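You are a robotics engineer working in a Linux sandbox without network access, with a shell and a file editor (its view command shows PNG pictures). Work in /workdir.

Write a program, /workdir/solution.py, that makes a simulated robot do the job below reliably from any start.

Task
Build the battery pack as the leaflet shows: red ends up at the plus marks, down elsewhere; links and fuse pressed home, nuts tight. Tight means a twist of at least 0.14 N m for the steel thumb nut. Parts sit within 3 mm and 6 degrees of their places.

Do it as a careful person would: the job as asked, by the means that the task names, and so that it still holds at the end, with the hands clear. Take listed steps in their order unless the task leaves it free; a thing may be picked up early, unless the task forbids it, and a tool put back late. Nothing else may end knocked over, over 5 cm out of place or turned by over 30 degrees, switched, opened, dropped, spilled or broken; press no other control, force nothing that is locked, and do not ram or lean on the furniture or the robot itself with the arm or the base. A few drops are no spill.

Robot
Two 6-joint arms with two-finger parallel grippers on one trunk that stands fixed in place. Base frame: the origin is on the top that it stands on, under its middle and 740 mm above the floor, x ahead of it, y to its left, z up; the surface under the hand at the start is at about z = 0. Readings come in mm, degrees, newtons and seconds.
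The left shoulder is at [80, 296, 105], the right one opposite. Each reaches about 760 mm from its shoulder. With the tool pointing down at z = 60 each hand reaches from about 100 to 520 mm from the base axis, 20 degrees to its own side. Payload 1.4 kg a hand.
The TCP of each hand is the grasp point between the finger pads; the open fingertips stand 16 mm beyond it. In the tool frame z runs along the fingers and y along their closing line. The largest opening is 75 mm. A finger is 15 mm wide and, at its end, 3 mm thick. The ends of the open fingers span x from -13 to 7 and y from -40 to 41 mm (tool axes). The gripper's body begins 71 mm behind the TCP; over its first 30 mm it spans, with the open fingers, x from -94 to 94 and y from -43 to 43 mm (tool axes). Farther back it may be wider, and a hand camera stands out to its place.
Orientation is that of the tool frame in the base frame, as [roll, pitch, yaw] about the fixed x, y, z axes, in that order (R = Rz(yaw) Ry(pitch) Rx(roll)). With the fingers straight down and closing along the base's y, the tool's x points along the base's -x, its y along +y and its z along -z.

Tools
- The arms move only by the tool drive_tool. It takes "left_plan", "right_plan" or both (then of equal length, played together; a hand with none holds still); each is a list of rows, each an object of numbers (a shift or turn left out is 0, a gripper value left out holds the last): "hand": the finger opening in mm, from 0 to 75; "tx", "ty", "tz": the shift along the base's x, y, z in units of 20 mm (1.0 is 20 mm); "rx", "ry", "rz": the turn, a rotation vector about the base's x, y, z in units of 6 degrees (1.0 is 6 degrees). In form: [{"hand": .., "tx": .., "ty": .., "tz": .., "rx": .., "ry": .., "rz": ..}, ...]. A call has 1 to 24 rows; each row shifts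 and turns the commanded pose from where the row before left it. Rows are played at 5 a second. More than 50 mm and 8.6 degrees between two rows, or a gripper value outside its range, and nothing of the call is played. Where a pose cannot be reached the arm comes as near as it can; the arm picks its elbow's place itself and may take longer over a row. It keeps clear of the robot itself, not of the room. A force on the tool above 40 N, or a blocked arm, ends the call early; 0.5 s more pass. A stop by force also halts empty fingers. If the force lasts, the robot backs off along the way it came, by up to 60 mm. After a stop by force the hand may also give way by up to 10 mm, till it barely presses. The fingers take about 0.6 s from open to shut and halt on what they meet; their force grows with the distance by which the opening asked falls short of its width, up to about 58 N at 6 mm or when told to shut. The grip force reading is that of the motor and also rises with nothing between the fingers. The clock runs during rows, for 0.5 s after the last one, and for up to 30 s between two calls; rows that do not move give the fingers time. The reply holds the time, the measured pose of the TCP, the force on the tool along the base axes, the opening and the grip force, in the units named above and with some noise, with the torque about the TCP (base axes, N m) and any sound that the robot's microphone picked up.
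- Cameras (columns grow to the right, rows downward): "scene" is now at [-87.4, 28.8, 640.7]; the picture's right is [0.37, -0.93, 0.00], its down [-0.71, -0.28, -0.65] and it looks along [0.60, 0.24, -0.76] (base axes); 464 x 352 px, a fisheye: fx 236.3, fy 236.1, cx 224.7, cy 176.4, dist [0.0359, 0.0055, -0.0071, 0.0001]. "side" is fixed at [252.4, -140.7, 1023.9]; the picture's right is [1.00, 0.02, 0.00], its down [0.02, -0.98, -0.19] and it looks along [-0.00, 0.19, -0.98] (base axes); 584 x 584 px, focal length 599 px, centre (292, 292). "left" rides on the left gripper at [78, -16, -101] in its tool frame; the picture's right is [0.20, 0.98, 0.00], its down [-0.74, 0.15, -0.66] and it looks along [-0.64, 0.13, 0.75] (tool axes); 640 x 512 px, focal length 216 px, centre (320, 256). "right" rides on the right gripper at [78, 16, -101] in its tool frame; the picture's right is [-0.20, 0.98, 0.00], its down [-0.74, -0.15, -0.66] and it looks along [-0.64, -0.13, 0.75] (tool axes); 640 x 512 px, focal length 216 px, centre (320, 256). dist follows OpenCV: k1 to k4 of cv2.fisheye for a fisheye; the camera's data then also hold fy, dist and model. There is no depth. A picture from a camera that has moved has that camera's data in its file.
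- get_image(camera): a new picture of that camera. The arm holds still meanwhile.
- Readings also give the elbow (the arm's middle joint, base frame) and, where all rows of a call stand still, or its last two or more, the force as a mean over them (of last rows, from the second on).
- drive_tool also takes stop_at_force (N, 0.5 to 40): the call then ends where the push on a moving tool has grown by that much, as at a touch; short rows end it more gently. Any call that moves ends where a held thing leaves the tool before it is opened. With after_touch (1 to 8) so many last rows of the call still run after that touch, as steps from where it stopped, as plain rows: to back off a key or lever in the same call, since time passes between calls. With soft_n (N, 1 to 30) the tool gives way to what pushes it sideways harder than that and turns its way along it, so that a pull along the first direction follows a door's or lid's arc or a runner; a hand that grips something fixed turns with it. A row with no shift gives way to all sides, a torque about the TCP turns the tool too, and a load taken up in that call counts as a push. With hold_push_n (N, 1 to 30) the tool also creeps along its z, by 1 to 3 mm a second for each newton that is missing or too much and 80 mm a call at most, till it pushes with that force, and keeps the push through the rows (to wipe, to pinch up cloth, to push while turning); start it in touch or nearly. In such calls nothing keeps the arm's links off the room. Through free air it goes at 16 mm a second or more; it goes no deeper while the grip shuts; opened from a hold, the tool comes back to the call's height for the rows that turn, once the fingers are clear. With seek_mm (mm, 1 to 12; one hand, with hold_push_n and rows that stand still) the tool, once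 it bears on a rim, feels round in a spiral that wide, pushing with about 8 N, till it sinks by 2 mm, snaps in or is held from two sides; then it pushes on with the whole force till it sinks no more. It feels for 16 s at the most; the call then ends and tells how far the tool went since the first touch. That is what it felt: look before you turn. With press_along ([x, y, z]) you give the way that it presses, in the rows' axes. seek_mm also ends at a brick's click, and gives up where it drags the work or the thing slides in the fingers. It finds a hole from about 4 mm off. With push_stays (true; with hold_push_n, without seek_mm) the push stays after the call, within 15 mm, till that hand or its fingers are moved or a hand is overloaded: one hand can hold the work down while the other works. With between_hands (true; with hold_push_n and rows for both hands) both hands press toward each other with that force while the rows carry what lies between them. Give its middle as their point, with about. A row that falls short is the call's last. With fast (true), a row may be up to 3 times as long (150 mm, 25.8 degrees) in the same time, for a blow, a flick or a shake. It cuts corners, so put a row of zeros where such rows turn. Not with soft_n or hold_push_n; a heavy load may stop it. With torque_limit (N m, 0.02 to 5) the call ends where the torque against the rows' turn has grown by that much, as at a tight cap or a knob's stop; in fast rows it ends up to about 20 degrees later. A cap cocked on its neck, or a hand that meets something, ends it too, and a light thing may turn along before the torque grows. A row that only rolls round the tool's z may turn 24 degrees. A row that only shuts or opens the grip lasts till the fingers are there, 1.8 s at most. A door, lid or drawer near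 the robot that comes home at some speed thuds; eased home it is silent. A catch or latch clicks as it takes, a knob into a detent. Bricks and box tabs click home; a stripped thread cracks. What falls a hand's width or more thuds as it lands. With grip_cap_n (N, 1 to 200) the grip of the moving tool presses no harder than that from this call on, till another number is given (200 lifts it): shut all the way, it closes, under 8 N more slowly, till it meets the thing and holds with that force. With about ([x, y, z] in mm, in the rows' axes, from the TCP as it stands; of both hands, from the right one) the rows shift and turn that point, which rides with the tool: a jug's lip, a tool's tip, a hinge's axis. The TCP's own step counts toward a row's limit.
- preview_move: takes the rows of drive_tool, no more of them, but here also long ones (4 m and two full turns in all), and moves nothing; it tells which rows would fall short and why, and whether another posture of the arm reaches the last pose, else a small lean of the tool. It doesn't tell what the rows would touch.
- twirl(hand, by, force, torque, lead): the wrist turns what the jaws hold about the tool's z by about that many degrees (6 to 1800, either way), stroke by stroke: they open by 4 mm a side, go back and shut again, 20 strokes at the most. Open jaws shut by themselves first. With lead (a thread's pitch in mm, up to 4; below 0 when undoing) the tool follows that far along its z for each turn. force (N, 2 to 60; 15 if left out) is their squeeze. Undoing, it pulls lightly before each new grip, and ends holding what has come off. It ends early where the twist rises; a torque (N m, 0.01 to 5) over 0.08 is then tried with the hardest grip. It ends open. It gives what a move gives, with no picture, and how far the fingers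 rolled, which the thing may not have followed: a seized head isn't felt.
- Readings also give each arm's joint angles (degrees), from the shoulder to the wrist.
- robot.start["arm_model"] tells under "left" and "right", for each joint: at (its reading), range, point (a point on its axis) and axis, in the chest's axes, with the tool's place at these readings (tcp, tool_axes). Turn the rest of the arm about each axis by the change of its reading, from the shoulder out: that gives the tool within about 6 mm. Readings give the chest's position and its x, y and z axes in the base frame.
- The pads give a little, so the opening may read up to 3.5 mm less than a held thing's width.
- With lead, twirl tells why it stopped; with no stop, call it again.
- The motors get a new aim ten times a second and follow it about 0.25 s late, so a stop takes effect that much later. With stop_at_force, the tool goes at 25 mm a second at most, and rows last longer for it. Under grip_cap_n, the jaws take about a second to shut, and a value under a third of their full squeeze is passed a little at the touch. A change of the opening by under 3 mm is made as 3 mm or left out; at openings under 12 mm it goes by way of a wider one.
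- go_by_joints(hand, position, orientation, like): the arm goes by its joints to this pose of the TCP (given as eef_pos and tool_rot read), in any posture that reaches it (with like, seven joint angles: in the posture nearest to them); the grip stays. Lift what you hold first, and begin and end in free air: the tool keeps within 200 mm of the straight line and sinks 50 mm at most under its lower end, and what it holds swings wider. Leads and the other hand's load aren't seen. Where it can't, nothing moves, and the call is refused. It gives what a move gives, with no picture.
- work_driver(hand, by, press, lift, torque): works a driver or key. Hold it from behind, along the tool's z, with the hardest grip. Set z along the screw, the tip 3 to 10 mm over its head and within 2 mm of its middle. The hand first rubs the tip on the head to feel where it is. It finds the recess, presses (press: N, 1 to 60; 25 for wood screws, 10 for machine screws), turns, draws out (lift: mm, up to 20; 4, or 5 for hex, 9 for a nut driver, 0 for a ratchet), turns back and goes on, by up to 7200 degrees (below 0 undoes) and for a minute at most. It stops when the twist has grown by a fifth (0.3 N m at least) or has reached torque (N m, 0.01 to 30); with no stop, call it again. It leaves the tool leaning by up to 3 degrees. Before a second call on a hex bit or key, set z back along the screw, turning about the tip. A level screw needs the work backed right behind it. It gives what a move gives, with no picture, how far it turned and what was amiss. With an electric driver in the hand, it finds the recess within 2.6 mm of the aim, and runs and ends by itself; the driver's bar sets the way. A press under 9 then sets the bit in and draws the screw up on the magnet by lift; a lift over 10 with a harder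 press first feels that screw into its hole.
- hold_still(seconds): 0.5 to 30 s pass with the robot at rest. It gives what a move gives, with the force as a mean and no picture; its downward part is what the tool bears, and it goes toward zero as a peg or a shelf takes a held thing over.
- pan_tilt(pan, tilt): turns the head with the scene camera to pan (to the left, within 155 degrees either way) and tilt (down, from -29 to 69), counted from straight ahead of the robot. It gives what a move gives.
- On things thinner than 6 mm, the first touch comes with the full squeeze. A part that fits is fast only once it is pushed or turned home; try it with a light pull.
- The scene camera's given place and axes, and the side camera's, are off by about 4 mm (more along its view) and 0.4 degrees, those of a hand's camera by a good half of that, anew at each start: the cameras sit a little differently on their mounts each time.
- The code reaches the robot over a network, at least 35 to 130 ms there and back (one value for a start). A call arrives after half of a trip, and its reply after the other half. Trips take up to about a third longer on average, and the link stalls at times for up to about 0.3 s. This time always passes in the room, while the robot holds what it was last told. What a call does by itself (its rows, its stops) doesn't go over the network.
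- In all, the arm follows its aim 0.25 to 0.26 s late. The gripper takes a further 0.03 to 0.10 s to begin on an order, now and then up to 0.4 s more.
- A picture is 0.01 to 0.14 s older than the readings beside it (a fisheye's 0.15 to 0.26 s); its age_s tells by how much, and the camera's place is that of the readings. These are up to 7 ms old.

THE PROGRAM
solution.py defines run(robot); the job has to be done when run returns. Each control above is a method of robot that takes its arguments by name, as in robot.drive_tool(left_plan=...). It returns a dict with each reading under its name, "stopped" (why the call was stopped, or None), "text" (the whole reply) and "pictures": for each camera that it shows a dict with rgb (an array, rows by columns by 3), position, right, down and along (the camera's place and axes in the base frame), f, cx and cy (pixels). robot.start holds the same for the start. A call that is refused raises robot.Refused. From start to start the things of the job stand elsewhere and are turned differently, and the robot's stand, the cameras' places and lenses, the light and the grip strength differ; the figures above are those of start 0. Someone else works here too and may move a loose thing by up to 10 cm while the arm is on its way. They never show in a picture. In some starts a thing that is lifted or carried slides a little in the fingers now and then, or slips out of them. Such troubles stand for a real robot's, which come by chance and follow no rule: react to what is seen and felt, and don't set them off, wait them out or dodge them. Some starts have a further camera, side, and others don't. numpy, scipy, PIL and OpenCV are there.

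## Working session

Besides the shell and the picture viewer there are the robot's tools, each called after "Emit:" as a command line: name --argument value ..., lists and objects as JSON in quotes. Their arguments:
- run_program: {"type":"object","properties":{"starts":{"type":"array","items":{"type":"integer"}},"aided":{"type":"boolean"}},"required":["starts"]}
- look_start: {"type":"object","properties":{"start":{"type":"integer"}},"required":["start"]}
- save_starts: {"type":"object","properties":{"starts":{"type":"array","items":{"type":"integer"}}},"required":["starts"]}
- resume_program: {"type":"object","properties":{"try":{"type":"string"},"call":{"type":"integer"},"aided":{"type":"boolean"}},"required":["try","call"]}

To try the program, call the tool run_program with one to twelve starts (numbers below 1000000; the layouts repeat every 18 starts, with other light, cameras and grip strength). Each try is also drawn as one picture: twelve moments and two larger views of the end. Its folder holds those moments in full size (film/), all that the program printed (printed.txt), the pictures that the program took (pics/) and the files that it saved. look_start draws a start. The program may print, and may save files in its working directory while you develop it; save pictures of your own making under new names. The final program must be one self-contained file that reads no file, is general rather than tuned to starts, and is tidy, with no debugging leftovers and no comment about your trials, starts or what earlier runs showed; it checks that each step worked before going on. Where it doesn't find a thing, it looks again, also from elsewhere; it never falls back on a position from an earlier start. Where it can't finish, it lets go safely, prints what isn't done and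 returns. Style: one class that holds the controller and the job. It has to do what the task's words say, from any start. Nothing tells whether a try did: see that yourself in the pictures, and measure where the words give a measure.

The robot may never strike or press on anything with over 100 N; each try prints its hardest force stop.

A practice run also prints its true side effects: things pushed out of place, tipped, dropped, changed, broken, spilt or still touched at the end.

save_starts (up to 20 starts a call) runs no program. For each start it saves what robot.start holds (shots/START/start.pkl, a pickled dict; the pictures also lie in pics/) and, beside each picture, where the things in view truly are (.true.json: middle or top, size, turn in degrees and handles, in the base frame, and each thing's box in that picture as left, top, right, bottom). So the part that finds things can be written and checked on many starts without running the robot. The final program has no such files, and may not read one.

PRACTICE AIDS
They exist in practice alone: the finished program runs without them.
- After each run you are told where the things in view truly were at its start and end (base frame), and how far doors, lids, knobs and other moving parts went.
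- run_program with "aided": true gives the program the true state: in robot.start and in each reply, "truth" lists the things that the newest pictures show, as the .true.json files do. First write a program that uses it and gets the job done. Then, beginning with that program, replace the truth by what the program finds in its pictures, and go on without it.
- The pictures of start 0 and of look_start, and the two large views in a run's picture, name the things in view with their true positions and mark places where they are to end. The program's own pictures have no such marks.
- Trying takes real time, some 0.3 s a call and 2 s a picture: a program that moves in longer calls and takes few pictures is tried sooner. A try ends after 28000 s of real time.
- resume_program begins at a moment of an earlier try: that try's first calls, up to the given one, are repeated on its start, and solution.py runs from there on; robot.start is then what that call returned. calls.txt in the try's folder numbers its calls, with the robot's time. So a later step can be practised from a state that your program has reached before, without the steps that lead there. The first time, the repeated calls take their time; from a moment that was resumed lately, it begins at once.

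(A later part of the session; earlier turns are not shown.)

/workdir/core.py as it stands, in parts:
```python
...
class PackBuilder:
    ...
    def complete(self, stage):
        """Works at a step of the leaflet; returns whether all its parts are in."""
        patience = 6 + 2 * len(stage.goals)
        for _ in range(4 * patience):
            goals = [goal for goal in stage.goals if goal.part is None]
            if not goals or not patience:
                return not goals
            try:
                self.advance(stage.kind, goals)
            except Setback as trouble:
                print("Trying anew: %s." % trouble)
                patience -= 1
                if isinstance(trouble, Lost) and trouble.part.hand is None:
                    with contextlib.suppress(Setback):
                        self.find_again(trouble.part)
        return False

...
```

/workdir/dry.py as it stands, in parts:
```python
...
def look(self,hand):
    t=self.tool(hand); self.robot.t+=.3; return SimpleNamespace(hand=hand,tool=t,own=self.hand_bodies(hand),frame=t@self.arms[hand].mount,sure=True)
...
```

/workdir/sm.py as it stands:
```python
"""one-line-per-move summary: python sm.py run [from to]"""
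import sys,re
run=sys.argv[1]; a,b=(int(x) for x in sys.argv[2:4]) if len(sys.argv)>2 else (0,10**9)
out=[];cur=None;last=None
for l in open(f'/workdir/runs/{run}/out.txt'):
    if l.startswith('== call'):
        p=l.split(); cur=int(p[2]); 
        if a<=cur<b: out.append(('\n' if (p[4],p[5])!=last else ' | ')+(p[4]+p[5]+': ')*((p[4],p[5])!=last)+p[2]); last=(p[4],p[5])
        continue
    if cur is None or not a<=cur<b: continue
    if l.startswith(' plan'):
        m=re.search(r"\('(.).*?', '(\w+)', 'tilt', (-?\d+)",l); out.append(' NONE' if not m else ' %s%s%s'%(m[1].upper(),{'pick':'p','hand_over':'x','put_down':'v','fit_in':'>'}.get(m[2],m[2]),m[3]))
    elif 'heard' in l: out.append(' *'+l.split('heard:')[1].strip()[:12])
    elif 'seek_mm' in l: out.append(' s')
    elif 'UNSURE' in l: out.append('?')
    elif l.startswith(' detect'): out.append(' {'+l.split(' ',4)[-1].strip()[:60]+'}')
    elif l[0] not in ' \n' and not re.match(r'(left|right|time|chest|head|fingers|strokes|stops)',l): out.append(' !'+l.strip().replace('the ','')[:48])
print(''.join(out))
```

Emit:
run_program --starts '[54,56,57,58,59,60,61,62,63,64,65,66]' --aided true

```text
start 54: the program ran to its end; ended at 2486 s after 1729 calls; force stops 3, the hardest at 52 N; side effects: none; picture: runs/025_start54/film.png
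truly, at the start (base frame, mm): light blue lithium cell middle [248.0, 354.0, 9.0], turned 0.0 degrees; light blue lithium cell middle [297.0, 353.0, 9.0], turned 0.0 degrees; light blue lithium cell middle [205.0, 243.0, 33.0], turned 61.0 degrees; light blue lithium cell middle [243.0, 194.0, 43.0], turned -179.0 degrees; light blue lithium cell middle [452.0, 193.0, 43.0], turned 124.0 degrees; light blue lithium cell middle [402.0, 182.0, 43.0], turned 166.0 degrees; light blue lithium cell middle [469.0, 86.0, 33.0], turned 169.0 degrees; light blue lithium cell middle [404.0, 223.0, 43.0], turned -90.0 degrees; white cell holder middle [253.0, 40.0, 22.0], turned -90.0 degrees; black spacer middle [472.0, -139.0, 7.0], turned 28.0 degrees; black spacer middle [454.0, -166.0, 17.0], turned -126.0 degrees; protection board middle [426.0, -39.0, 23.0], turned 93.0 degrees; orange link middle [320.0, -187.0, 17.0], turned 177.0 degrees; orange link middle [365.0, -279.0, 7.0], turned 170.0 degrees; orange link middle [78.0, -96.0, 7.0], turned -86.0 degrees; orange link middle [126.0, -213.0, 7.0], turned 177.0 degrees
truly, at the end (base frame, mm): light blue lithium cell middle [362.0, 24.0, 50.0], turned -161.0 degrees; light blue lithium cell middle [362.0, 80.0, 50.0], turned 124.0 degrees; light blue lithium cell middle [326.0, 52.0, 50.0], turned 0.0 degrees; light blue lithium cell middle [326.0, 80.0, 50.0], turned 121.0 degrees; light blue lithium cell middle [362.0, -4.0, 50.0], turned 108.0 degrees; light blue lithium cell middle [362.0, 52.0, 50.0], turned 128.0 degrees; light blue lithium cell middle [326.0, -4.0, 50.0], turned -97.0 degrees; light blue lithium cell middle [326.0, 24.0, 50.0], turned -121.0 degrees; white cell holder middle [344.0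, 38.0, 78.0], turned -90.0 degrees; black spacer middle [343.0, 110.0, 89.0], turned 103.0 degrees; black spacer middle [343.0, -34.0, 89.0], turned -91.0 degrees; protection board middle [344.0, 38.0, 106.0], turned -90.0 degrees; orange link middle [344.0, -4.0, 84.0], turned -90.0 degrees; orange link middle [339.0, 21.0, 91.0], turned -90.0 degrees; orange link middle [343.0, 80.0, 84.0], turned 90.0 degrees; orange link middle [344.0, 52.0, 84.0], turned -90.0 degrees
calls 1729 pics 442 sim 2486 cpu 216 wait 5514

start 56: the program ran to its end; ended at 2071 s after 1424 calls; force stops 1, the hardest at 45 N; side effects: none; picture: runs/025_start56/film.png
truly, at the start (base frame, mm): light blue lithium cell middle [157.0, 216.0, 33.0], turned -172.0 degrees; light blue lithium cell middle [324.0, 229.0, 33.0], turned -121.0 degrees; light blue lithium cell middle [168.0, 168.0, 43.0], turned 29.0 degrees; light blue lithium cell middle [174.0, 82.0, 43.0], turned 89.0 degrees; light blue lithium cell middle [431.0, 139.0, 33.0], turned -92.0 degrees; light blue lithium cell middle [321.0, 72.0, 43.0], turned 80.0 degrees; light blue lithium cell middle [388.0, 151.0, 43.0], turned 17.0 degrees; light blue lithium cell middle [428.0, 102.0, 33.0], turned -71.0 degrees; white cell holder middle [203.0, -60.0, 22.0], turned -90.0 degrees; black spacer middle [433.0, -19.0, 7.0], turned -38.0 degrees; black spacer middle [366.0, 50.0, 17.0], turned -167.0 degrees; protection board middle [375.0, -60.0, 25.0], turned -90.0 degrees; orange link middle [66.0, -164.0, 7.0], turned 28.0 degrees; orange link middle [334.0, -383.0, 7.0], turned 177.0 degrees; orange link middle [239.0, -188.0, 17.0], turned -24.0 degrees; steel thumb nut middle [332.0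, -260.0, 17.0], turned 150.0 degrees
truly, at the end (base frame, mm): light blue lithium cell middle [278.0, -46.0, 50.0], turned 52.0 degrees; light blue lithium cell middle [278.0, -101.0, 50.0], turned -119.0 degrees; light blue lithium cell middle [313.0, -102.0, 50.0], turned -15.0 degrees; light blue lithium cell middle [278.0, -74.0, 50.0], turned 58.0 degrees; light blue lithium cell middle [313.0, -73.0, 50.0], turned -149.0 degrees; light blue lithium cell middle [313.0, -46.0, 50.0], turned 65.0 degrees; light blue lithium cell middle [277.0, -17.0, 50.0], turned -41.0 degrees; light blue lithium cell middle [314.0, -17.0, 50.0], turned -151.0 degrees; white cell holder middle [296.0, -59.0, 78.0], turned -90.0 degrees; black spacer middle [296.0, -131.0, 89.0], turned -53.0 degrees; black spacer middle [296.0, 13.0, 89.0], turned -168.0 degrees; protection board middle [296.0, -59.0, 103.0], turned -90.0 degrees; orange link middle [296.0, -101.0, 84.0], turned 90.0 degrees; orange link middle [295.0, -17.0, 84.0], turned -89.0 degrees; orange link middle [295.0, -45.0, 84.0], turned -90.0 degrees; steel thumb nut middle [295.0, -132.0, 105.0], turned 129.0 degrees
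calls 1424 pics 386 sim 2071 cpu 246 wait 3467

start 57: the program ran to its end; ended at 2016 s after 1483 calls; force stops 0; side effects: none; picture: runs/025_start57/film.png
truly, at the start (base frame, mm): light blue lithium cell middle [224.0, 8.0, 43.0], turned -4.0 degrees; light blue lithium cell middle [312.0, 23.0, 43.0], turned 38.0 degrees; light blue lithium cell middle [222.0, 91.0, 43.0], turned -134.0 degrees; light blue lithium cell middle [241.0, -27.0, 43.0], turned 45.0 degrees; light blue lithium cell middle [358.0, 67.0, 43.0], turned -90.0 degrees; light blue lithium cell middle [333.0, -46.0, 43.0], turned 89.0 degrees; light blue lithium cell middle [367.0, -40.0, 43.0], turned 41.0 degrees; light blue lithium cell middle [443.0, 2.0, 43.0], turned -172.0 degrees; white cell holder middle [253.0, -160.0, 22.0], turned -90.0 degrees; black spacer middle [468.0, -295.0, 7.0], turned -77.0 degrees; black spacer middle [387.0, -373.0, 17.0], turned 79.0 degrees; protection board middle [460.0, -117.0, 16.0], turned -89.0 degrees; orange link middle [287.0, -299.0, 17.0], turned -51.0 degrees; orange link middle [338.0, -440.0, 7.0], turned -93.0 degrees; orange link middle [149.0, -334.0, 7.0], turned 148.0 degrees; orange link middle [217.0, -532.0, 7.0], turned -130.0 degrees
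truly, at the end (base frame, mm): light blue lithium cell middle [362.0, -201.0, 50.0], turned -33.0 degrees; light blue lithium cell middle [362.0, -117.0, 50.0], turned 8.0 degrees; light blue lithium cell middle [327.0, -201.0, 50.0], turned 0.0 degrees; light blue lithium cell middle [327.0, -173.0, 50.0], turned 31.0 degrees; light blue lithium cell middle [327.0, -145.0, 50.0], turned 126.0 degrees; light blue lithium cell middle [326.0, -117.0, 50.0], turned 120.0 degrees; light blue lithium cell middle [362.0, -145.0, 50.0], turned 24.0 degrees; light blue lithium cell middle [362.0, -173.0, 50.0], turned -157.0 degrees; white cell holder middle [345.0, -159.0, 78.0], turned -90.0 degrees; black spacer middle [344.0, -87.0, 89.0], turned -57.0 degrees; black spacer middle [345.0, -231.0, 89.0], turned 108.0 degrees; protection board middle [345.0, -159.0, 103.0], turned -90.0 degrees; orange link middle [345.0, -145.0, 87.0], turned 91.0 degrees; orange link middle [344.0, -117.0, 84.0], turned 90.0 degrees; orange link middle [345.0, -173.0, 84.0], turned 90.0 degrees; orange link middle [345.0, -201.0, 84.0], turned 90.0 degrees
calls 1483 pics 414 sim 2016 cpu 185 wait 3677

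start 58: the program ran to its end; ended at 2054 s after 1345 calls; force stops 0; side effects: none; picture: runs/025_start58/film.png
truly, at the start (base frame, mm): light blue lithium cell middle [227.0, 229.0, 43.0], turned 35.0 degrees; light blue lithium cell middle [175.0, 186.0, 9.0], turned -90.0 degrees; light blue lithium cell middle [201.0, 297.0, 9.0], turned 23.0 degrees; light blue lithium cell middle [358.0, 255.0, 43.0], turned 172.0 degrees; light blue lithium cell middle [469.0, 177.0, 33.0], turned -169.0 degrees; light blue lithium cell middle [427.0, 123.0, 43.0], turned -159.0 degrees; light blue lithium cell middle [448.0, -123.0, 43.0], turned -46.0 degrees; light blue lithium cell middle [478.0, 124.0, 33.0], turned 174.0 degrees; white cell holder middle [253.0, -10.0, 22.0], turned -90.0 degrees; black spacer middle [476.0, 34.0, 7.0], turned -177.0 degrees; black spacer middle [453.0, -228.0, 17.0], turned 126.0 degrees; protection board middle [425.0, -10.0, 25.0], turned -90.0 degrees; orange link middle [194.0, -186.0, 12.0], turned 180.0 degrees; orange link middle [343.0, -302.0, 9.0], turned -75.0 degrees; orange link middle [318.0, -205.0, 17.0], turned -174.0 degrees; orange link middle [200.0, -269.0, 12.0], turned 180.0 degrees
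truly, at the end (base frame, mm): light blue lithium cell middle [362.0, -51.0, 50.0], turned -25.0 degrees; light blue lithium cell middle [327.0, 5.0, 50.0], turned -27.0 degrees; light blue lithium cell middle [362.0, 33.0, 50.0], turned 140.0 degrees; light blue lithium cell middle [326.0, -51.0, 50.0], turned -36.0 degrees; light blue lithium cell middle [362.0, 5.0, 50.0], turned 146.0 degrees; light blue lithium cell middle [326.0, 33.0, 50.0], turned -158.0 degrees; light blue lithium cell middle [326.0, -23.0, 50.0], turned -33.0 degrees; light blue lithium cell middle [362.0, -23.0, 50.0], turned -10.0 degrees; white cell holder middle [344.0, -9.0, 78.0], turned -90.0 degrees; black spacer middle [345.0, 63.0, 89.0], turned 167.0 degrees; black spacer middle [345.0, -81.0, 89.0], turned 156.0 degrees; protection board middle [344.0, -10.0, 103.0], turned -90.0 degrees; orange link middle [344.0, -51.0, 84.0], turned 90.0 degrees; orange link middle [345.0, 33.0, 84.0], turned -90.0 degrees; orange link middle [344.0, 5.0, 84.0], turned 91.0 degrees; orange link middle [344.0, -23.0, 84.0], turned 90.0 degrees
calls 1345 pics 391 sim 2054 cpu 210 wait 3639

start 59: the program ran to its end; ended at 1838 s after 1318 calls; force stops 0; side effects: none; picture: runs/025_start59/film.png
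truly, at the start (base frame, mm): light blue lithium cell middle [238.0, 202.0, 43.0], turned 165.0 degrees; light blue lithium cell middle [185.0, 241.0, 43.0], turned -123.0 degrees; light blue lithium cell middle [151.0, 290.0, 33.0], turned 13.0 degrees; light blue lithium cell middle [374.0, 376.0, 33.0], turned -177.0 degrees; light blue lithium cell middle [283.0, 201.0, 43.0], turned -141.0 degrees; light blue lithium cell middle [429.0, 291.0, 33.0], turned -80.0 degrees; light blue lithium cell middle [359.0, 203.0, 43.0], turned -174.0 degrees; light blue lithium cell middle [416.0, 211.0, 33.0], turned 120.0 degrees; white cell holder middle [203.0, 90.0, 22.0], turned -90.0 degrees; black spacer middle [380.0, -38.0, 17.0], turned 179.0 degrees; black spacer middle [380.0, -121.0, 17.0], turned 62.0 degrees; protection board middle [375.0, 90.0, 25.0], turned -90.0 degrees; orange link middle [352.0, -252.0, 7.0], turned -10.0 degrees; orange link middle [68.0, -86.0, 7.0], turned -114.0 degrees; orange link middle [185.0, -73.0, 17.0], turned -69.0 degrees; orange link middle [246.0, -200.0, 9.0], turned -105.0 degrees
truly, at the end (base frame, mm): light blue lithium cell middle [313.0, 104.0, 50.0], turned 134.0 degrees; light blue lithium cell middle [313.0, 132.0, 50.0], turned 152.0 degrees; light blue lithium cell middle [277.0, 104.0, 50.0], turned 107.0 degrees; light blue lithium cell middle [276.0, 48.0, 50.0], turned -79.0 degrees; light blue lithium cell middle [277.0, 132.0, 50.0], turned 128.0 degrees; light blue lithium cell middle [312.0, 76.0, 50.0], turned 169.0 degrees; light blue lithium cell middle [277.0, 76.0, 50.0], turned 155.0 degrees; light blue lithium cell middle [313.0, 48.0, 50.0], turned 76.0 degrees; white cell holder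 middle [295.0, 90.0, 78.0], turned -90.0 degrees; black spacer middle [295.0, 162.0, 89.0], turned 162.0 degrees; black spacer middle [295.0, 18.0, 89.0], turned 93.0 degrees; protection board middle [295.0, 90.0, 103.0], turned -90.0 degrees; orange link middle [295.0, 76.0, 84.0], turned 90.0 degrees; orange link middle [295.0, 104.0, 84.0], turned -90.0 degrees; orange link middle [295.0, 48.0, 84.0], turned -90.0 degrees; orange link middle [295.0, 132.0, 84.0], turned 89.0 degrees
calls 1318 pics 367 sim 1838 cpu 175 wait 3364

start 60: the program ran to its end; ended at 2217 s after 1579 calls; force stops 0; side effects: none; picture: runs/025_start60/film.png
truly, at the start (base frame, mm): light blue lithium cell middle [262.0, 54.0, 43.0], turned 93.0 degrees; light blue lithium cell middle [232.0, 184.0, 43.0], turned 123.0 degrees; light blue lithium cell middle [346.0, 251.0, 9.0], turned 180.0 degrees; light blue lithium cell middle [173.0, 114.0, 9.0], turned 90.0 degrees; light blue lithium cell middle [445.0, 104.0, 43.0], turned -55.0 degrees; light blue lithium cell middle [454.0, 158.0, 43.0], turned 21.0 degrees; light blue lithium cell middle [357.0, 167.0, 43.0], turned -177.0 degrees; light blue lithium cell middle [494.0, 53.0, 9.0], turned 92.0 degrees; white cell holder middle [253.0, -60.0, 22.0], turned -90.0 degrees; black spacer middle [378.0, -263.0, 17.0], turned 114.0 degrees; black spacer middle [345.0, -257.0, 17.0], turned 88.0 degrees; protection board middle [465.0, -138.0, 14.0], turned -94.0 degrees; orange link middle [354.0, -323.0, 17.0], turned -86.0 degrees; orange link middle [225.0, -197.0, 17.0], turned 172.0 degrees; orange link middle [283.0, -182.0, 17.0], turned -94.0 degrees; orange link middle [169.0, -331.0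, 7.0], turned 13.0 degrees
truly, at the end (base frame, mm): light blue lithium cell middle [327.0, -73.0, 50.0], turned 77.0 degrees; light blue lithium cell middle [363.0, -46.0, 50.0], turned 47.0 degrees; light blue lithium cell middle [327.0, -101.0, 50.0], turned -97.0 degrees; light blue lithium cell middle [363.0, -18.0, 50.0], turned 100.0 degrees; light blue lithium cell middle [363.0, -102.0, 50.0], turned -148.0 degrees; light blue lithium cell middle [328.0, -45.0, 50.0], turned 54.0 degrees; light blue lithium cell middle [110.0, -52.0, 9.0], turned 13.0 degrees; light blue lithium cell middle [363.0, -73.0, 50.0], turned 11.0 degrees; white cell holder middle [345.0, -59.0, 78.0], turned -91.0 degrees; black spacer middle [346.0, 13.0, 89.0], turned 176.0 degrees; black spacer middle [344.0, -131.0, 89.0], turned 104.0 degrees; protection board middle [345.0, -59.0, 103.0], turned -91.0 degrees; orange link middle [345.0, -17.0, 84.0], turned -91.0 degrees; orange link middle [345.0, -101.0, 84.0], turned 89.0 degrees; orange link middle [345.0, -45.0, 84.0], turned 89.0 degrees; orange link middle [345.0, -73.0, 84.0], turned 89.0 degrees
calls 1579 pics 399 sim 2217 cpu 214 wait 4025

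start 61: the program ran to its end; ended at 1879 s after 1317 calls; force stops 0; side effects: none; picture: runs/025_start61/film.png
truly, at the start (base frame, mm): light blue lithium cell middle [286.0, 180.0, 33.0], turned -74.0 degrees; light blue lithium cell middle [266.0, 10.0, 43.0], turned 2.0 degrees; light blue lithium cell middle [172.0, 28.0, 43.0], turned -132.0 degrees; light blue lithium cell middle [222.0, 15.0, 43.0], turned -90.0 degrees; light blue lithium cell middle [308.0, 117.0, 43.0], turned -90.0 degrees; light blue lithium cell middle [400.0, 120.0, 43.0], turned 99.0 degrees; light blue lithium cell middle [396.0, 35.0, 43.0], turned -169.0 degrees; light blue lithium cell middle [310.0, 39.0, 43.0], turned -10.0 degrees; white cell holder middle [203.0, -110.0, 22.0], turned -90.0 degrees; black spacer middle [417.0, -310.0, 7.0], turned -151.0 degrees; black spacer middle [426.0, -125.0, 7.0], turned 38.0 degrees; protection board middle [375.0, -110.0, 25.0], turned -90.0 degrees; orange link middle [333.0, -353.0, 17.0], turned 22.0 degrees; orange link middle [238.0, -303.0, 17.0], turned -95.0 degrees; orange link middle [271.0, -429.0, 7.0], turned 168.0 degrees; orange link middle [178.0, -400.0, 7.0], turned -86.0 degrees
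truly, at the end (base frame, mm): light blue lithium cell middle [312.0, -67.0, 50.0], turned 73.0 degrees; light blue lithium cell middle [277.0, -67.0, 50.0], turned 2.0 degrees; light blue lithium cell middle [276.0, -123.0, 50.0], turned -162.0 degrees; light blue lithium cell middle [312.0, -151.0, 50.0], turned -121.0 degrees; light blue lithium cell middle [276.0, -151.0, 50.0], turned 149.0 degrees; light blue lithium cell middle [312.0, -123.0, 50.0], turned -55.0 degrees; light blue lithium cell middle [276.0, -95.0, 50.0], turned 6.0 degrees; light blue lithium cell middle [312.0, -95.0, 50.0], turned -25.0 degrees; white cell holder middle [294.0, -109.0, 78.0], turned -90.0 degrees; black spacer middle [295.0, -37.0, 89.0], turned -105.0 degrees; black spacer middle [294.0, -181.0, 89.0], turned 8.0 degrees; protection board middle [294.0, -109.0, 103.0], turned -90.0 degrees; orange link middle [294.0, -151.0, 84.0], turned 90.0 degrees; orange link middle [294.0, -95.0, 84.0], turned 90.0 degrees; orange link middle [295.0, -67.0, 84.0], turned -90.0 degrees; orange link middle [294.0, -123.0, 84.0], turned 90.0 degrees
calls 1317 pics 372 sim 1878 cpu 181 wait 3483

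start 62: the program ran to its end; ended at 2176 s after 1531 calls; force stops 0; side effects: none; picture: runs/025_start62/film.png
truly, at the start (base frame, mm): light blue lithium cell middle [213.0, 421.0, 33.0], turned 126.0 degrees; light blue lithium cell middle [254.0, 397.0, 43.0], turned -60.0 degrees; light blue lithium cell middle [298.0, 454.0, 9.0], turned -1.0 degrees; light blue lithium cell middle [372.0, 402.0, 43.0], turned -137.0 degrees; light blue lithium cell middle [407.0, 290.0, 43.0], turned 2.0 degrees; light blue lithium cell middle [448.0, 308.0, 43.0], turned 157.0 degrees; light blue lithium cell middle [342.0, 276.0, 43.0], turned 173.0 degrees; light blue lithium cell middle [476.0, 231.0, 33.0], turned -107.0 degrees; white cell holder middle [253.0, 140.0, 22.0], turned -90.0 degrees; black spacer middle [387.0, -70.0, 17.0], turned -176.0 degrees; black spacer middle [464.0, -85.0, 6.0], turned -89.0 degrees; protection board middle [425.0, 140.0, 25.0], turned -90.0 degrees; orange link middle [295.0, -45.0, 17.0], turned -60.0 degrees; orange link middle [314.0, -143.0, 7.0], turned -101.0 degrees; orange link middle [136.0, -64.0, 7.0], turned 112.0 degrees; orange link middle [177.0, -148.0, 7.0], turned 151.0 degrees
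truly, at the end (base frame, mm): light blue lithium cell middle [328.0, 183.0, 50.0], turned 33.0 degrees; light blue lithium cell middle [363.0, 182.0, 50.0], turned -72.0 degrees; light blue lithium cell middle [327.0, 99.0, 50.0], turned -85.0 degrees; light blue lithium cell middle [363.0, 126.0, 50.0], turned -132.0 degrees; light blue lithium cell middle [363.0, 154.0, 50.0], turned -30.0 degrees; light blue lithium cell middle [362.0, 98.0, 50.0], turned 124.0 degrees; light blue lithium cell middle [327.0, 127.0, 50.0], turned 142.0 degrees; light blue lithium cell middle [327.0, 155.0, 50.0], turned -176.0 degrees; white cell holder middle [345.0, 140.0, 78.0], turned -90.0 degrees; black spacer middle [345.0, 212.0, 89.0], turned -149.0 degrees; black spacer middle [344.0, 68.0, 89.0], turned -137.0 degrees; protection board middle [344.0, 140.0, 103.0], turned -90.0 degrees; orange link middle [345.0, 126.0, 84.0], turned -91.0 degrees; orange link middle [345.0, 98.0, 84.0], turned -91.0 degrees; orange link middle [345.0, 182.0, 84.0], turned -91.0 degrees; orange link middle [345.0, 154.0, 84.0], turned -91.0 degrees
calls 1531 pics 450 sim 2176 cpu 202 wait 3765

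start 63: the program ran to its end; ended at 1770 s after 1250 calls; force stops 1, the hardest at 40 N; side effects: none; picture: runs/025_start63/film.png
truly, at the start (base frame, mm): light blue lithium cell middle [324.0, 184.0, 43.0], turned -159.0 degrees; light blue lithium cell middle [228.0, 269.0, 43.0], turned 147.0 degrees; light blue lithium cell middle [404.0, 326.0, 33.0], turned -72.0 degrees; light blue lithium cell middle [224.0, 183.0, 43.0], turned 110.0 degrees; light blue lithium cell middle [477.0, 154.0, 33.0], turned 45.0 degrees; light blue lithium cell middle [365.0, 185.0, 43.0], turned -102.0 degrees; light blue lithium cell middle [450.0, 206.0, 43.0], turned -14.0 degrees; light blue lithium cell middle [472.0, -14.0, 33.0], turned 136.0 degrees; white cell holder middle [253.0, 40.0, 22.0], turned -90.0 degrees; black spacer middle [452.0, -186.0, 17.0], turned -57.0 degrees; black spacer middle [435.0, -135.0, 17.0], turned 33.0 degrees; protection board middle [425.0, 40.0, 25.0], turned -90.0 degrees; orange link middle [109.0, -61.0, 7.0], turned -40.0 degrees; orange link middle [121.0, -148.0, 7.0], turned 116.0 degrees; orange link middle [307.0, -75.0, 17.0], turned 102.0 degrees; orange link middle [247.0, -244.0, 13.0], turned -90.0 degrees
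truly, at the end (base frame, mm): light blue lithium cell middle [327.0, 83.0, 50.0], turned 162.0 degrees; light blue lithium cell middle [326.0, -1.0, 50.0], turned 35.0 degrees; light blue lithium cell middle [363.0, 83.0, 50.0], turned 163.0 degrees; light blue lithium cell middle [362.0, 55.0, 50.0], turned 80.0 degrees; light blue lithium cell middle [363.0, 27.0, 50.0], turned 3.0 degrees; light blue lithium cell middle [327.0, 27.0, 50.0], turned -132.0 degrees; light blue lithium cell middle [362.0, -1.0, 50.0], turned -28.0 degrees; light blue lithium cell middle [327.0, 55.0, 50.0], turned 178.0 degrees; white cell holder middle [345.0, 41.0, 78.0], turned -90.0 degrees; black spacer middle [345.0, 113.0, 89.0], turned -29.0 degrees; black spacer middle [345.0, -31.0, 89.0], turned 44.0 degrees; protection board middle [345.0, 41.0, 103.0], turned -90.0 degrees; orange link middle [345.0, 55.0, 84.0], turned -90.0 degrees; orange link middle [345.0, 83.0, 84.0], turned -90.0 degrees; orange link middle [345.0, -1.0, 84.0], turned 90.0 degrees; orange link middle [344.0, 27.0, 84.0], turned -90.0 degrees
calls 1250 pics 324 sim 1770 cpu 168 wait 3315

start 64: the program ran to its end; ended at 1749 s after 1318 calls; force stops 0; side effects: none; picture: runs/025_start64/film.png
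truly, at the start (base frame, mm): light blue lithium cell middle [170.0, 172.0, 9.0], turned 90.0 degrees; light blue lithium cell middle [247.0, 253.0, 9.0], turned -180.0 degrees; light blue lithium cell middle [363.0, 204.0, 43.0], turned 56.0 degrees; light blue lithium cell middle [299.0, 221.0, 33.0], turned -130.0 degrees; light blue lithium cell middle [472.0, 89.0, 33.0], turned 77.0 degrees; light blue lithium cell middle [341.0, 61.0, 43.0], turned -167.0 degrees; light blue lithium cell middle [478.0, 125.0, 33.0], turned -31.0 degrees; light blue lithium cell middle [474.0, 170.0, 33.0], turned -55.0 degrees; white cell holder middle [253.0, -60.0, 22.0], turned -90.0 degrees; black spacer middle [392.0, -205.0, 17.0], turned -138.0 degrees; black spacer middle [380.0, -282.0, 17.0], turned -34.0 degrees; protection board middle [425.0, -60.0, 25.0], turned -90.0 degrees; orange link middle [176.0, -161.0, 7.0], turned 36.0 degrees; orange link middle [295.0, -245.0, 17.0], turned 15.0 degrees; orange link middle [193.0, -217.0, 9.0], turned 166.0 degrees; orange link middle [163.0, -303.0, 7.0], turned -162.0 degrees
truly, at the end (base frame, mm): light blue lithium cell middle [362.0, -17.0, 50.0], turned 100.0 degrees; light blue lithium cell middle [326.0, -101.0, 50.0], turned -10.0 degrees; light blue lithium cell middle [326.0, -45.0, 50.0], turned 61.0 degrees; light blue lithium cell middle [326.0, -17.0, 50.0], turned -145.0 degrees; light blue lithium cell middle [362.0, -101.0, 50.0], turned 45.0 degrees; light blue lithium cell middle [326.0, -73.0, 50.0], turned -167.0 degrees; light blue lithium cell middle [362.0, -45.0, 50.0], turned -59.0 degrees; light blue lithium cell middle [362.0, -73.0, 50.0], turned 86.0 degrees; white cell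 holder middle [344.0, -60.0, 78.0], turned -90.0 degrees; black spacer middle [344.0, 13.0, 89.0], turned -107.0 degrees; black spacer middle [345.0, -132.0, 89.0], turned -4.0 degrees; protection board middle [344.0, -60.0, 103.0], turned -90.0 degrees; orange link middle [345.0, -102.0, 84.0], turned 90.0 degrees; orange link middle [345.0, -18.0, 84.0], turned -90.0 degrees; orange link middle [344.0, -74.0, 84.0], turned 90.0 degrees; orange link middle [344.0, -46.0, 84.0], turned 90.0 degrees
calls 1318 pics 349 sim 1749 cpu 152 wait 3384

start 65: the program ran to its end; ended at 1828 s after 1416 calls; force stops 0; side effects: none; picture: runs/025_start65/film.png
truly, at the start (base frame, mm): light blue lithium cell middle [426.0, 407.0, 43.0], turned -132.0 degrees; light blue lithium cell middle [467.0, 409.0, 33.0], turned -59.0 degrees; light blue lithium cell middle [223.0, 398.0, 43.0], turned -31.0 degrees; light blue lithium cell middle [301.0, 405.0, 43.0], turned 89.0 degrees; light blue lithium cell middle [423.0, 267.0, 43.0], turned -152.0 degrees; light blue lithium cell middle [471.0, 231.0, 33.0], turned 62.0 degrees; light blue lithium cell middle [470.0, 323.0, 33.0], turned -23.0 degrees; light blue lithium cell middle [363.0, 259.0, 43.0], turned 42.0 degrees; white cell holder middle [253.0, 140.0, 22.0], turned -90.0 degrees; black spacer middle [392.0, -65.0, 17.0], turned 76.0 degrees; black spacer middle [427.0, 15.0, 17.0], turned -178.0 degrees; protection board middle [425.0, 140.0, 25.0], turned -90.0 degrees; orange link middle [96.0, 33.0, 7.0], turned 84.0 degrees; orange link middle [216.0, -25.0, 17.0], turned -175.0 degrees; orange link middle [324.0, -178.0, 7.0], turned 1.0 degrees; orange link middle [93.0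, -130.0, 7.0], turned 81.0 degrees
truly, at the end (base frame, mm): light blue lithium cell middle [363.0, 126.0, 50.0], turned -156.0 degrees; light blue lithium cell middle [327.0, 98.0, 50.0], turned -57.0 degrees; light blue lithium cell middle [327.0, 127.0, 50.0], turned 29.0 degrees; light blue lithium cell middle [363.0, 154.0, 50.0], turned -179.0 degrees; light blue lithium cell middle [327.0, 155.0, 50.0], turned -3.0 degrees; light blue lithium cell middle [362.0, 99.0, 50.0], turned -57.0 degrees; light blue lithium cell middle [327.0, 183.0, 50.0], turned 27.0 degrees; white cell holder middle [345.0, 140.0, 78.0], turned -91.0 degrees; black spacer middle [345.0, 69.0, 89.0], turned 76.0 degrees; black spacer middle [346.0, 212.0, 89.0], turned 175.0 degrees; protection board middle [346.0, 140.0, 103.0], turned -91.0 degrees; orange link middle [346.0, 154.0, 84.0], turned -91.0 degrees; orange link middle [345.0, 98.0, 84.0], turned -91.0 degrees; orange link middle [346.0, 182.0, 84.0], turned -91.0 degrees; orange link middle [345.0, 126.0, 84.0], turned -91.0 degrees; steel thumb nut middle [346.0, 212.0, 105.0], turned -137.0 degrees
calls 1416 pics 360 sim 1828 cpu 148 wait 3490

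start 66: the program ran to its end; ended at 1968 s after 1334 calls; force stops 1, the hardest at 40 N; side effects: none; picture: runs/025_start66/film.png
truly, at the start (base frame, mm): light blue lithium cell middle [246.0, 202.0, 43.0], turned -46.0 degrees; light blue lithium cell middle [242.0, 44.0, 43.0], turned 83.0 degrees; light blue lithium cell middle [468.0, 178.0, 33.0], turned 167.0 degrees; light blue lithium cell middle [201.0, 71.0, 33.0], turned 135.0 degrees; light blue lithium cell middle [358.0, 167.0, 43.0], turned -90.0 degrees; light blue lithium cell middle [358.0, 123.0, 43.0], turned -90.0 degrees; light blue lithium cell middle [404.0, 167.0, 43.0], turned -90.0 degrees; light blue lithium cell middle [400.0, -173.0, 43.0], turned -178.0 degrees; white cell holder middle [253.0, -60.0, 22.0], turned -90.0 degrees; black spacer middle [461.0, 117.0, 7.0], turned -138.0 degrees; black spacer middle [447.0, -187.0, 17.0], turned 97.0 degrees; protection board middle [439.0, 10.0, 24.0], turned -79.0 degrees; orange link middle [138.0, -170.0, 7.0], turned 114.0 degrees; orange link middle [309.0, -207.0, 17.0], turned 24.0 degrees; orange link middle [317.0, -346.0, 7.0], turned 83.0 degrees; orange link middle [303.0, -393.0, 7.0], turned -77.0 degrees
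truly, at the end (base frame, mm): light blue lithium cell middle [362.0, -17.0, 50.0], turned 122.0 degrees; light blue lithium cell middle [363.0, -101.0, 50.0], turned 54.0 degrees; light blue lithium cell middle [363.0, -73.0, 50.0], turned 152.0 degrees; light blue lithium cell middle [327.0, -17.0, 50.0], turned 122.0 degrees; light blue lithium cell middle [363.0, -45.0, 50.0], turned -105.0 degrees; light blue lithium cell middle [327.0, -101.0, 50.0], turned -13.0 degrees; light blue lithium cell middle [327.0, -45.0, 50.0], turned 74.0 degrees; light blue lithium cell middle [327.0, -73.0, 50.0], turned -148.0 degrees; white cell holder middle [345.0, -59.0, 78.0], turned -90.0 degrees; black spacer middle [345.0, 13.0, 89.0], turned 179.0 degrees; black spacer middle [345.0, -131.0, 89.0], turned 77.0 degrees; protection board middle [345.0, -59.0, 103.0], turned -90.0 degrees; orange link middle [345.0, -73.0, 84.0], turned -90.0 degrees; orange link middle [345.0, -101.0, 84.0], turned 90.0 degrees; orange link middle [345.0, -17.0, 84.0], turned -90.0 degrees; orange link middle [345.0, -45.0, 84.0], turned -90.0 degrees
calls 1334 pics 370 sim 1968 cpu 197 wait 3720
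```

```bash
cd /workdir; for k in 54 56 57 58 59 60 61 62 63 64 65 66; do echo "--- $k"; python sm.py 025_start$k | grep "!\|fuse\|\*[^s]" | sed 's/Trying anew: //g; s/?\+/?/g' | cut -c1-700; done
```

```text
--- 54
cell4: 208 Lp0 | 220 Lx-59 | 244 R>20 !cell is not in right hand. {0s} {2s ce[-54 73 19]0.59} | 276 Rp20 | 296 Rx-55 | 317 L>12
cell1: 494 Lp0? | 506 Lx-27 !cell is not in left hand. {1s ce[-59 135 19]0.63} | 515 Lp20 | 529 Lv20 | 537 Rp0 | 552 Rx48 | 568 L>9
link4: 640 Rp20 | 657 Rx47 | 677 L>10 *thud !link is not in left hand. {0s} {2s li[-7 -92 31]0.63t} | 707 Rp-30 | 726 Rv0? | 742 Rp0 | 760 Rx-31 | 778 L>10?
nut1: 1303 Rp10 | 1314 R>10 s *thud?
fuse1: 1655 Rp0 | 1671 Rx-41 | 1692 L>20 *snap !Not done: nuts.
--- 56
link1: 680 Lp38 !way to link is blocked. | 686 Lp-16 !left hand did not get through: out  | 690 Lp25 !way to link is blocked. | 696 Lp-29 !left hand did not get through: out  | 699 Lp41 !left hand did not get through: out  | 702 Lp42 !left hand did not get through: None | 704 Lp-8 !left hand did not get through: out  | 706 Lp-27 !left hand did not get through: out  | 708 Rp11 | 721 Rv5 | 731 Lp10 | 747 Lx-53 | 765 R>10 *snap
spacer1: 829 Rp58? !spacer lies a little elsewhere. | 838 Rp-43 !way to spacer is blocked. | 846 Rp-35? !right hand missed spacer.? {2s}? {6s sp[71 110 9]0.73t} | 895 Lp21 | 911 L>20
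fuse1: 1310 Rp22 !right hand missed fuse. {1s fu[-24 -283 3]0.85t} | 1329 Rp-3 !way to fuse is blocked. | 1337 Rp-5 | 1352 Rv-4 | 1361 Lp10 | 1382 Lx-31 | 1398 R>20 *snap !The battery pack is built.
--- 57
link4: 537 Rp-10? !link is not where it was.? {1s li[-181 -298 6]0.83} | 548 Rp0? | 560 Rv0 | 570 Lp0 | 582 Lx-55 | 603 R>10 *snap
link2: 738 Rp45 | 754 Rv44 | 768 Lp20 | 786 Lx-41 !way to link is blocked. | 795 Lx-57 | 815 R>10?
fuse1: 1382 Rp0 | 1397 Rv0 | 1405 Lp10 | 1420 Lx-61 | 1444 R>20 *snap !The battery pack is built.
--- 58
cell3: 299 Lp0 | 311 Lx37 !left hand did not get through: out  | 313 Lx43 | 330 R>10
link3: 555 Rp10 | 569 Rx46 !link is not in right hand. {5s li[-60 -123 32]0.61} | 578 Rp0 !link is not where it was. {1s li[-48 -143 20]0.81} | 588 Rp10 | 602 Rx100? | 620 L>20 *snap
nut2: 892 Rp10 !right hand missed nut. {2s} {8s}? {4s nu[-24 -189 10]0.91} | 983 Rp10 | 998 R>10
fuse1: 1279 Rp12 | 1296 Rx-38 | 1318 L>19 *snap !The battery pack is built.
--- 59
cell2: 320 Rp40 !way to cell is blocked. | 329 Rp40 !way to cell is blocked. | 339 Rp50 | 353 Rx-55 | 368 L>20 s
holder1: 475 Lp10 | 490 L>10 !holder is not in left hand. {0s} {1s ho[-65 -6 23]0.90t} | 519 Rp22 | 531 R>17
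fuse1: 1246 Rp35? | 1262 Rx74 | 1284 L>20 *snap !The battery pack is built.
--- 60
cell2: 131 Lp20 | 150 L>20? !cell does not sit in its place. {4s ce[18 1 36]0.71t} | 223 Lp20 | 239 Lx-52 | 264 R>-10
nut1: 1284 Lp20 !way to nut is blocked. | 1301 Lp40 | 1320 Lv40 | 1329 Lp10 | 1342 L>10
fuse1: 1472 Lp22 | 1494 Lx-52 | 1517 R>20 s *snap !The battery pack is built.
--- 61
fuse1: 1211 Rp5 !right hand missed fuse. {1s fu[-141 -160 3]0.83} | 1229 Rp-8 | 1245 Rv-7 | 1259 Lp10 | 1277 Lx-40 | 1296 R>20 s *snap !The battery pack is built.
--- 62
cell4: 203 Lp10 | 218 Lx-77 !cell is not in left hand. {0s} {0s}? {2s ce[-16 202 31]0.86} | 297 Lp0 | 310 Lx-54 | 328 R>36
cell1: 539 Lp10 !cell is not in left hand. {1s ce[-8 198 31]0.46} | 563 Lp10 | 576 Lv14 !cell is not in left hand. {0s} {1s ce[-21 144 21]0.74t} | 608 Lp7 | 626 Lv7 | 638 Rp0 | 653 Rx44 | 668 L>20
fuse1: 1422 Rp32 !right hand missed fuse. {0s fu[66 -230 13]0.86} | 1446 Rp10 | 1457 Rx-39 | 1475 L>20 s *snap !The battery pack is built.
--- 63
fuse1: 1185 Lp20 | 1207 Lx-28 | 1225 R>20 *snap !The battery pack is built.
--- 64
fuse1: 1235 Rp10 | 1249 Rv10 | 1257 Lp10 | 1275 Lx-42 | 1291 R>20 *snap !The battery pack is built.
--- 65
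fuse1: 1351 Rp14 | 1371 Rx-57 | 1393 L>20 *snap !The battery pack is built.
--- 66
link4: 515 Lp20 !way to link is blocked. | 523 Rp0 | 540 Rx-40 | 557 L>10 *snap
link2: 616 Rp-10 | 632 Rx-49 !right hand did not get through: out | 634 Rx-52 !right hand did not get through: out | 636 Rx-55 !right hand did not get through: out | 638 Rx-47 !right hand did not get through: out | 640 Rx-45 !right hand did not get through: out | 642 Rx-40 | 658 L>20 *snap
nut2: 904 Rp10 !right hand missed nut. {1s nu[54 -132 11]0.79t} | 922 Rp9 | 937 R>10
fuse1: 1197 Rp22 !fuse is not where it was.? {1s fu[53 -282 3]0.71} | 1217 Rp0 | 1228 Rv0 | 1240 Lp10 | 1258 Lx-31 | 1277 R>20 s? !The battery pack is built.
```

```bash
cd /workdir && cat > seg.sh <<'E'
#!/bin/bash
# seg.sh RUN call [n moves] [egrep -v pattern]
awk -v c="$2" -v n="${3:-1}" '/^== call/{if(on)k++; if($3==c)on=1} on&&k<n' /workdir/runs/$1/out.txt | grep -Ev "${4:-^  look.* sure|^   settle}" | sed 's/-0\.0\b/0/g; s/\b0\.0\b/0/g; s/np.float64//g; s/; the commanded pose is now the measured one//; s/^ *//' | cut -c1-${W:-150}
E
chmod +x seg.sh; ./seg.sh 025_start54 778; ./seg.sh 025_start57 815; ./seg.sh 025_start66 1277
```

```text
== call 778 t=1135 link 4 cpu 134
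plan 0.1s ('left', 'fit_in', 'tilt', 10, '[-1.8 -14.0 100.7]', 'cost -0.9', False)
load e0.79/37 o0.73 slip [0 0 0 0 0 0] w12.0 at [0.6 -16.9 110.6] z [0.3 0.7] yaw 0.5 ERR [-0.4 0.1 -7.5]
load e0.75/41 o0.73 slip [0 0.1 0 0 0 0] w12.0 at [0.3 -13.3 91.4] z [-0.1 -0.1] yaw 0.2 ERR [0.3 0.6 -7.7]
load e0.73/40 o0.72 slip [0 0 0 0 0 0] w12.0 at [-0.1 -14.1 93.0] z [-0.1 0] yaw 0.1 ERR [-0.1 -0.1 -7.1]
load e0.79/38 o0.74 slip [0 0 0 0 0 0] w12.0 at [-1.5 -13.3 83.1] z [0.4 -0.2] yaw -0.2 ERR [-0.4 0.7 -8.0]
drive 795 {'hold_push_n': 21} None 2.5s went [-0.6 0.2 -3.7] F [-1.1 1.3 17.9] w12.0 g58
drive 796 {'soft_n': 1} None 1.2s went [0 0 0] F [-1.9 2.2 18.3] w12.0 g58
load e0.75/37 o0.72 slip [0 0 0 0 0 0] w12.0 at [-1.3 -13.6 82.2] z [-0.8 0.9] yaw -0.3 ERR [-0.3 0.4 -7.9]
drive 798 {'hold_push_n': 30} None 2.6s went [-1.3 0.9 -6.6] F [-1.4 0.5 29.5] w12.0 g58
drive 799 {'soft_n': 1} None 1.2s went [0 0 0] F [-0.7 0.1 28.7] w12.0 g58
look 243 l UNSURE 0.90/340 [0.8 -0.2 2.3 -0.1 0.3 0] tcp [-4.9 -12.7 91.9]
load e0.50/25 o0.61 slip [0 0 0 0 0 0] w12.0 at [-3.0 -12.8 73.2] z [-0.4 0.7] yaw -0.4 ERR [-2.0 1.2 -16.9]
drive 801 {'hold_push_n': 30} None 3.1s went [0.1 -0.1 -0.5] F [-0.2 1.0 32.4] w12.0 g58
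drive 802 {'soft_n': 1} None 1.2s went [0 0 -0.1] F [-1.5 0.9 32.8] w12.0 g58
look 244 l UNSURE 0.90/339 [0.1 0.1 0 0 0 0] tcp [-4.9 -12.6 91.3]
load e0.45/26 o0.61 slip [0 0 0 0 0 0] w12.0 at [-2.9 -12.7 72.7] z [-0.5 0.8] yaw -0.5 ERR [-2.0 1.3 -17.4]
[804 drive_tool] stopped in row 1 (left hand): the force on the tool passed its limit at 47 N (the readings are from after the stop)
drive 804 {} 18.8 1.8s went [0.8 -1.7 4.5] F [2.1 -1.2 17.2] w19.0 g0
standing True link e0.66/79 o0.74 [0 0.1 0.1] 0.0deg ERR [3.0 0 -8.1]
== call 815 t=1053 link 2 cpu 124
plan 0.0s ('right', 'fit_in', 'tilt', 10, '[-0.5 14.1 100.9]', 'cost -2.0', False)
load e0.79/38 o0.79 slip [0 0 0 0 0 0] w11.9 at [-1.0 13.9 111.7] z [-0.3 0.2] yaw -0.1 ERR [-0.1 -0.1 -1.4]
load e0.74/40 o0.80 slip [0 0 0 0 0 0] w11.9 at [0.4 14.3 91.2] z [0 -0.2] yaw -0.1 ERR [0.4 0.3 -0.9]
load e0.82/42 o0.79 slip [0 0 0 0 0 0] w11.9 at [-1.2 13.7 91.3] z [0.2 0.1] yaw -0.1 ERR [0.8 -0.3 -0.8]
load e0.76/40 o0.79 slip [0 0 0 0 0 0] w11.9 at [-0.2 14.2 92.3] z [-0.2 -0.1] yaw -0.1 ERR [0.8 0.2 -0.8]
load e0.79/39 o0.79 slip [0 0 0 0 0 0] w11.9 at [-1.3 13.6 89.0] z [0.1 0.1] yaw 0.3 ERR [0.7 -0.4 -1.1]
drive 841 {'hold_push_n': 21} None 2.5s went [1.5 0.5 -3.5] F [2.2 -1.5 19.5] w11.9 g54
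drive 842 {'soft_n': 1} None 1.2s went [0 0.1 -0.1] F [1.3 -0.3 19.0] w11.9 g54
load e0.21/38 o0.73 slip [0 0 0 0 0 0] w11.9 at [1.3 13.7 86.3] z [-0.9 -0.3] yaw 0.3 ERR [1.3 -0.3 -2.8]
drive 844 {'hold_push_n': 21} None 2.5s went [0.4 0 -0.8] F [-0.2 -1.7 21.1] w11.9 g54
drive 845 {'soft_n': 1} None 1.2s went [0 0 0] F [-0.3 0.4 20.0] w11.9 g54
load e0.74/34 o0.75 FAR slip [-1.6 0 -3.2 0 4.1 0] w11.9 at [1.7 13.6 89.4] z [3.1 -0.3] yaw 0.5 ERR [1.7 -0.4 0.3]
drive 847 {'hold_push_n': 30} None 2.5s went [-1.7 -1.3 -5.2] F [1.7 0.1 30.5] w11.9 g54
drive 848 {'soft_n': 1} None 1.2s went [0 0 -0.1] F [0.6 -0.2 30.0] w11.9 g54
look 252 r UNSURE 0.93/409 [0.7 1.0 1.5 0.1 0.3 -0.2] tcp [-1.5 13.4 97.8]
load e0.79/31 o0.75 slip [0 0 0 0 0 0] w11.9 at [-0.5 13.3 82.5] z [3.5 -0.2] yaw 0.7 ERR [-0.5 -0.7 -6.6]
drive 850 {'hold_push_n': 30} None 3.1s went [0 -0.1 -0.1] F [-0.6 -1.0 30.1] w11.9 g54
drive 851 {'soft_n': 1} None 1.2s went [0 0.1 -0.1] F [-1.0 -1.6 28.7] w11.9 g54
look 253 r UNSURE 0.93/408 [0 0.2 -0.2 0 0 0] tcp [-1.6 13.6 97.8]
load e0.82/31 o0.76 slip [0 0 0 0 0 0] w11.9 at [-0.6 13.5 82.5] z [3.5 -0.2] yaw 0.8 ERR [-0.6 -0.5 -6.6]
drive 853 {} 18.8 1.9s went [0.4 0.4 -2.9] F [-2.2 -0.3 23.6] w20.0 g6
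standing True link e0.36/67 o0.78 FAR [0 -0.2 3.0] 0.7deg ERR [-1.0 0 -7.1]
== call 1277 t=1862 fuse 1 cpu 181
plan 0.0s ('right', 'fit_in', 'tilt', 20, '[0 -41.1 126.0]', 'cost -0.8', False)
load e0.65/36 o0.45 slip [0 0 0 0 0 0] w3.8 at [1.0 -37.8 130.5] z [-0.2 0.1] yaw 90.0 
load e0.72/35 o0.28 slip [0 0 0 0 0 0] w3.8 at [-0.2 -38.1 115.5] z [0.3 0] yaw 89.9 
load e0.69/36 o0.19 slip [0 0 0 0 0 0] w3.8 at [-0.4 -38.0 113.7] z [-0.1 -0.4] yaw 90.1 
drive 1288 {'hold_push_n': 21} None 2.5s went [-0.2 1.7 -2.9] F [-3.7 -1.1 18.6] w3.8 g60
drive 1289 {'soft_n': 1} None 1.2s went [0 0.1 -0.1] F [-2.9 -1.6 18.7] w3.8 g61
load e0.72/32 o0.35 slip [0 0 0 0 0 0] w3.8 at [-0.1 -35.9 111.9] z [-0.7 -1.6] yaw 90.0 
[1291 drive_tool] the right tool went since the first touch: [0.2, 0.4, -0.1]
drive 1291 {'hold_push_n': 21, 'seek_mm': 2.5} None 17.2s went [0.4 0 0.9] F [0.8 1.4 11.6] w3.8 g60
drive 1292 {'soft_n': 1} None 1.2s went [0 0.1 0] F [-0.5 0.1 9.8] w3.8 g60
load e0.70/32 o0.34 slip [0 0 0 0 0 0] w3.8 at [0.2 -35.6 111.8] z [-1.1 -1.5] yaw 89.9 
load e0.49/33 o0.46 slip [0 -0.1 0 0 0 0] w3.8 at [-0.5 -38.7 129.4] z [0 0] yaw 90.3 
load2 e0.48/67 o0.50 FAR slip [2.8 0 -0.6 0 6.3 0] w3.8 at [0 -42.9 128.9] z [0 6.1] yaw 90.2 
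load e0.74/33 o0.29 FAR slip [-1.7 0 0.6 0 -1.1 0] w3.8 at [-0.7 -35.4 114.0] z [0.4 -1.1] yaw 90.1 
load e0.69/33 o0.44 slip [0 0 0 0 0 0] w3.8 at [-0.3 -38.0 116.0] z [0.1 0.1] yaw 89.9 
load e0.79/32 o0.30 slip [0 0 0 0 0 0] w3.8 at [-0.3 -39.0 111.6] z [-0.2 0.2] yaw 89.9 
drive 1318 {'hold_push_n': 21} None 2.5s went [0.1 1.3 -3.1] F [-2.0 -2.2 19.8] w3.8 g60
drive 1319 {'soft_n': 1} None 1.3s went [0 0.1 0] F [-2.1 -1.7 21.5] w3.8 g61
load e0.79/33 o0.42 slip [0 0 0 0 0 0] w3.8 at [0.1 -37.5 110.4] z [-0.8 -0.7] yaw 89.6 
drive 1321 {'hold_push_n': 21} None 2.5s went [0.4 0 -0.3] F [-1.7 -3.0 22.0] w3.8 g60
drive 1322 {'soft_n': 1} None 1.2s went [0 0 -0.1] F [-2.1 -1.9 21.3] w3.8 g60
load e0.74/33 o0.45 slip [0 0 0 0 0 0] w3.8 at [0.1 -37.4 110.3] z [-0.9 -0.8] yaw 89.6 
drive 1324 {'hold_push_n': 30} None 2.6s went [-0.9 1.0 -8.3] F [-1.6 -2.9 31.2] w4.2 g60
drive 1325 {'soft_n': 1} None 1.2s went [0 0 -0.1] F [-2.7 -2.5 30.9] w4.2 g60
look 368 r UNSURE 0.88/310 [0.4 1.4 1.8 -0.2 0.3 -0.1] tcp [-2.5 -38.9 120.7]
load e0.64/15 o0.05 BAD slip [0 0 0 0 0 0] w4.2 at [-2.2 -35.9 100.1] z [-0.8 -1.0] yaw 89.6 
drive 1327 {'hold_push_n': 30} None 3.1s went [0.4 0.3 -0.2] F [-1.8 -3.4 31.7] w4.2 g60
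drive 1328 {'soft_n': 1} None 1.2s went [0 0 0] F [-2.8 -3.6 31.2] w4.2 g60
look 369 r UNSURE 0.89/317 [0 0.4 -0.1 -0.1 0.1 0] tcp [-2.5 -38.6 120.6]
load e0.63/15 o0.44 slip [0 0 0 0 0 0] w4.2 at [-2.2 -35.6 100.0] z [-0.8 -1.1] yaw 89.6 
drive 1330 {} 11.4 1.9s went [1.2 -0.9 -8.3] F [-3.1 -2.0 8.8] w11.2 g0
standing True fuse e0.30/67 o0.34 BAD [0.1 0 0.1] 0.0deg 
The battery pack is built.
```

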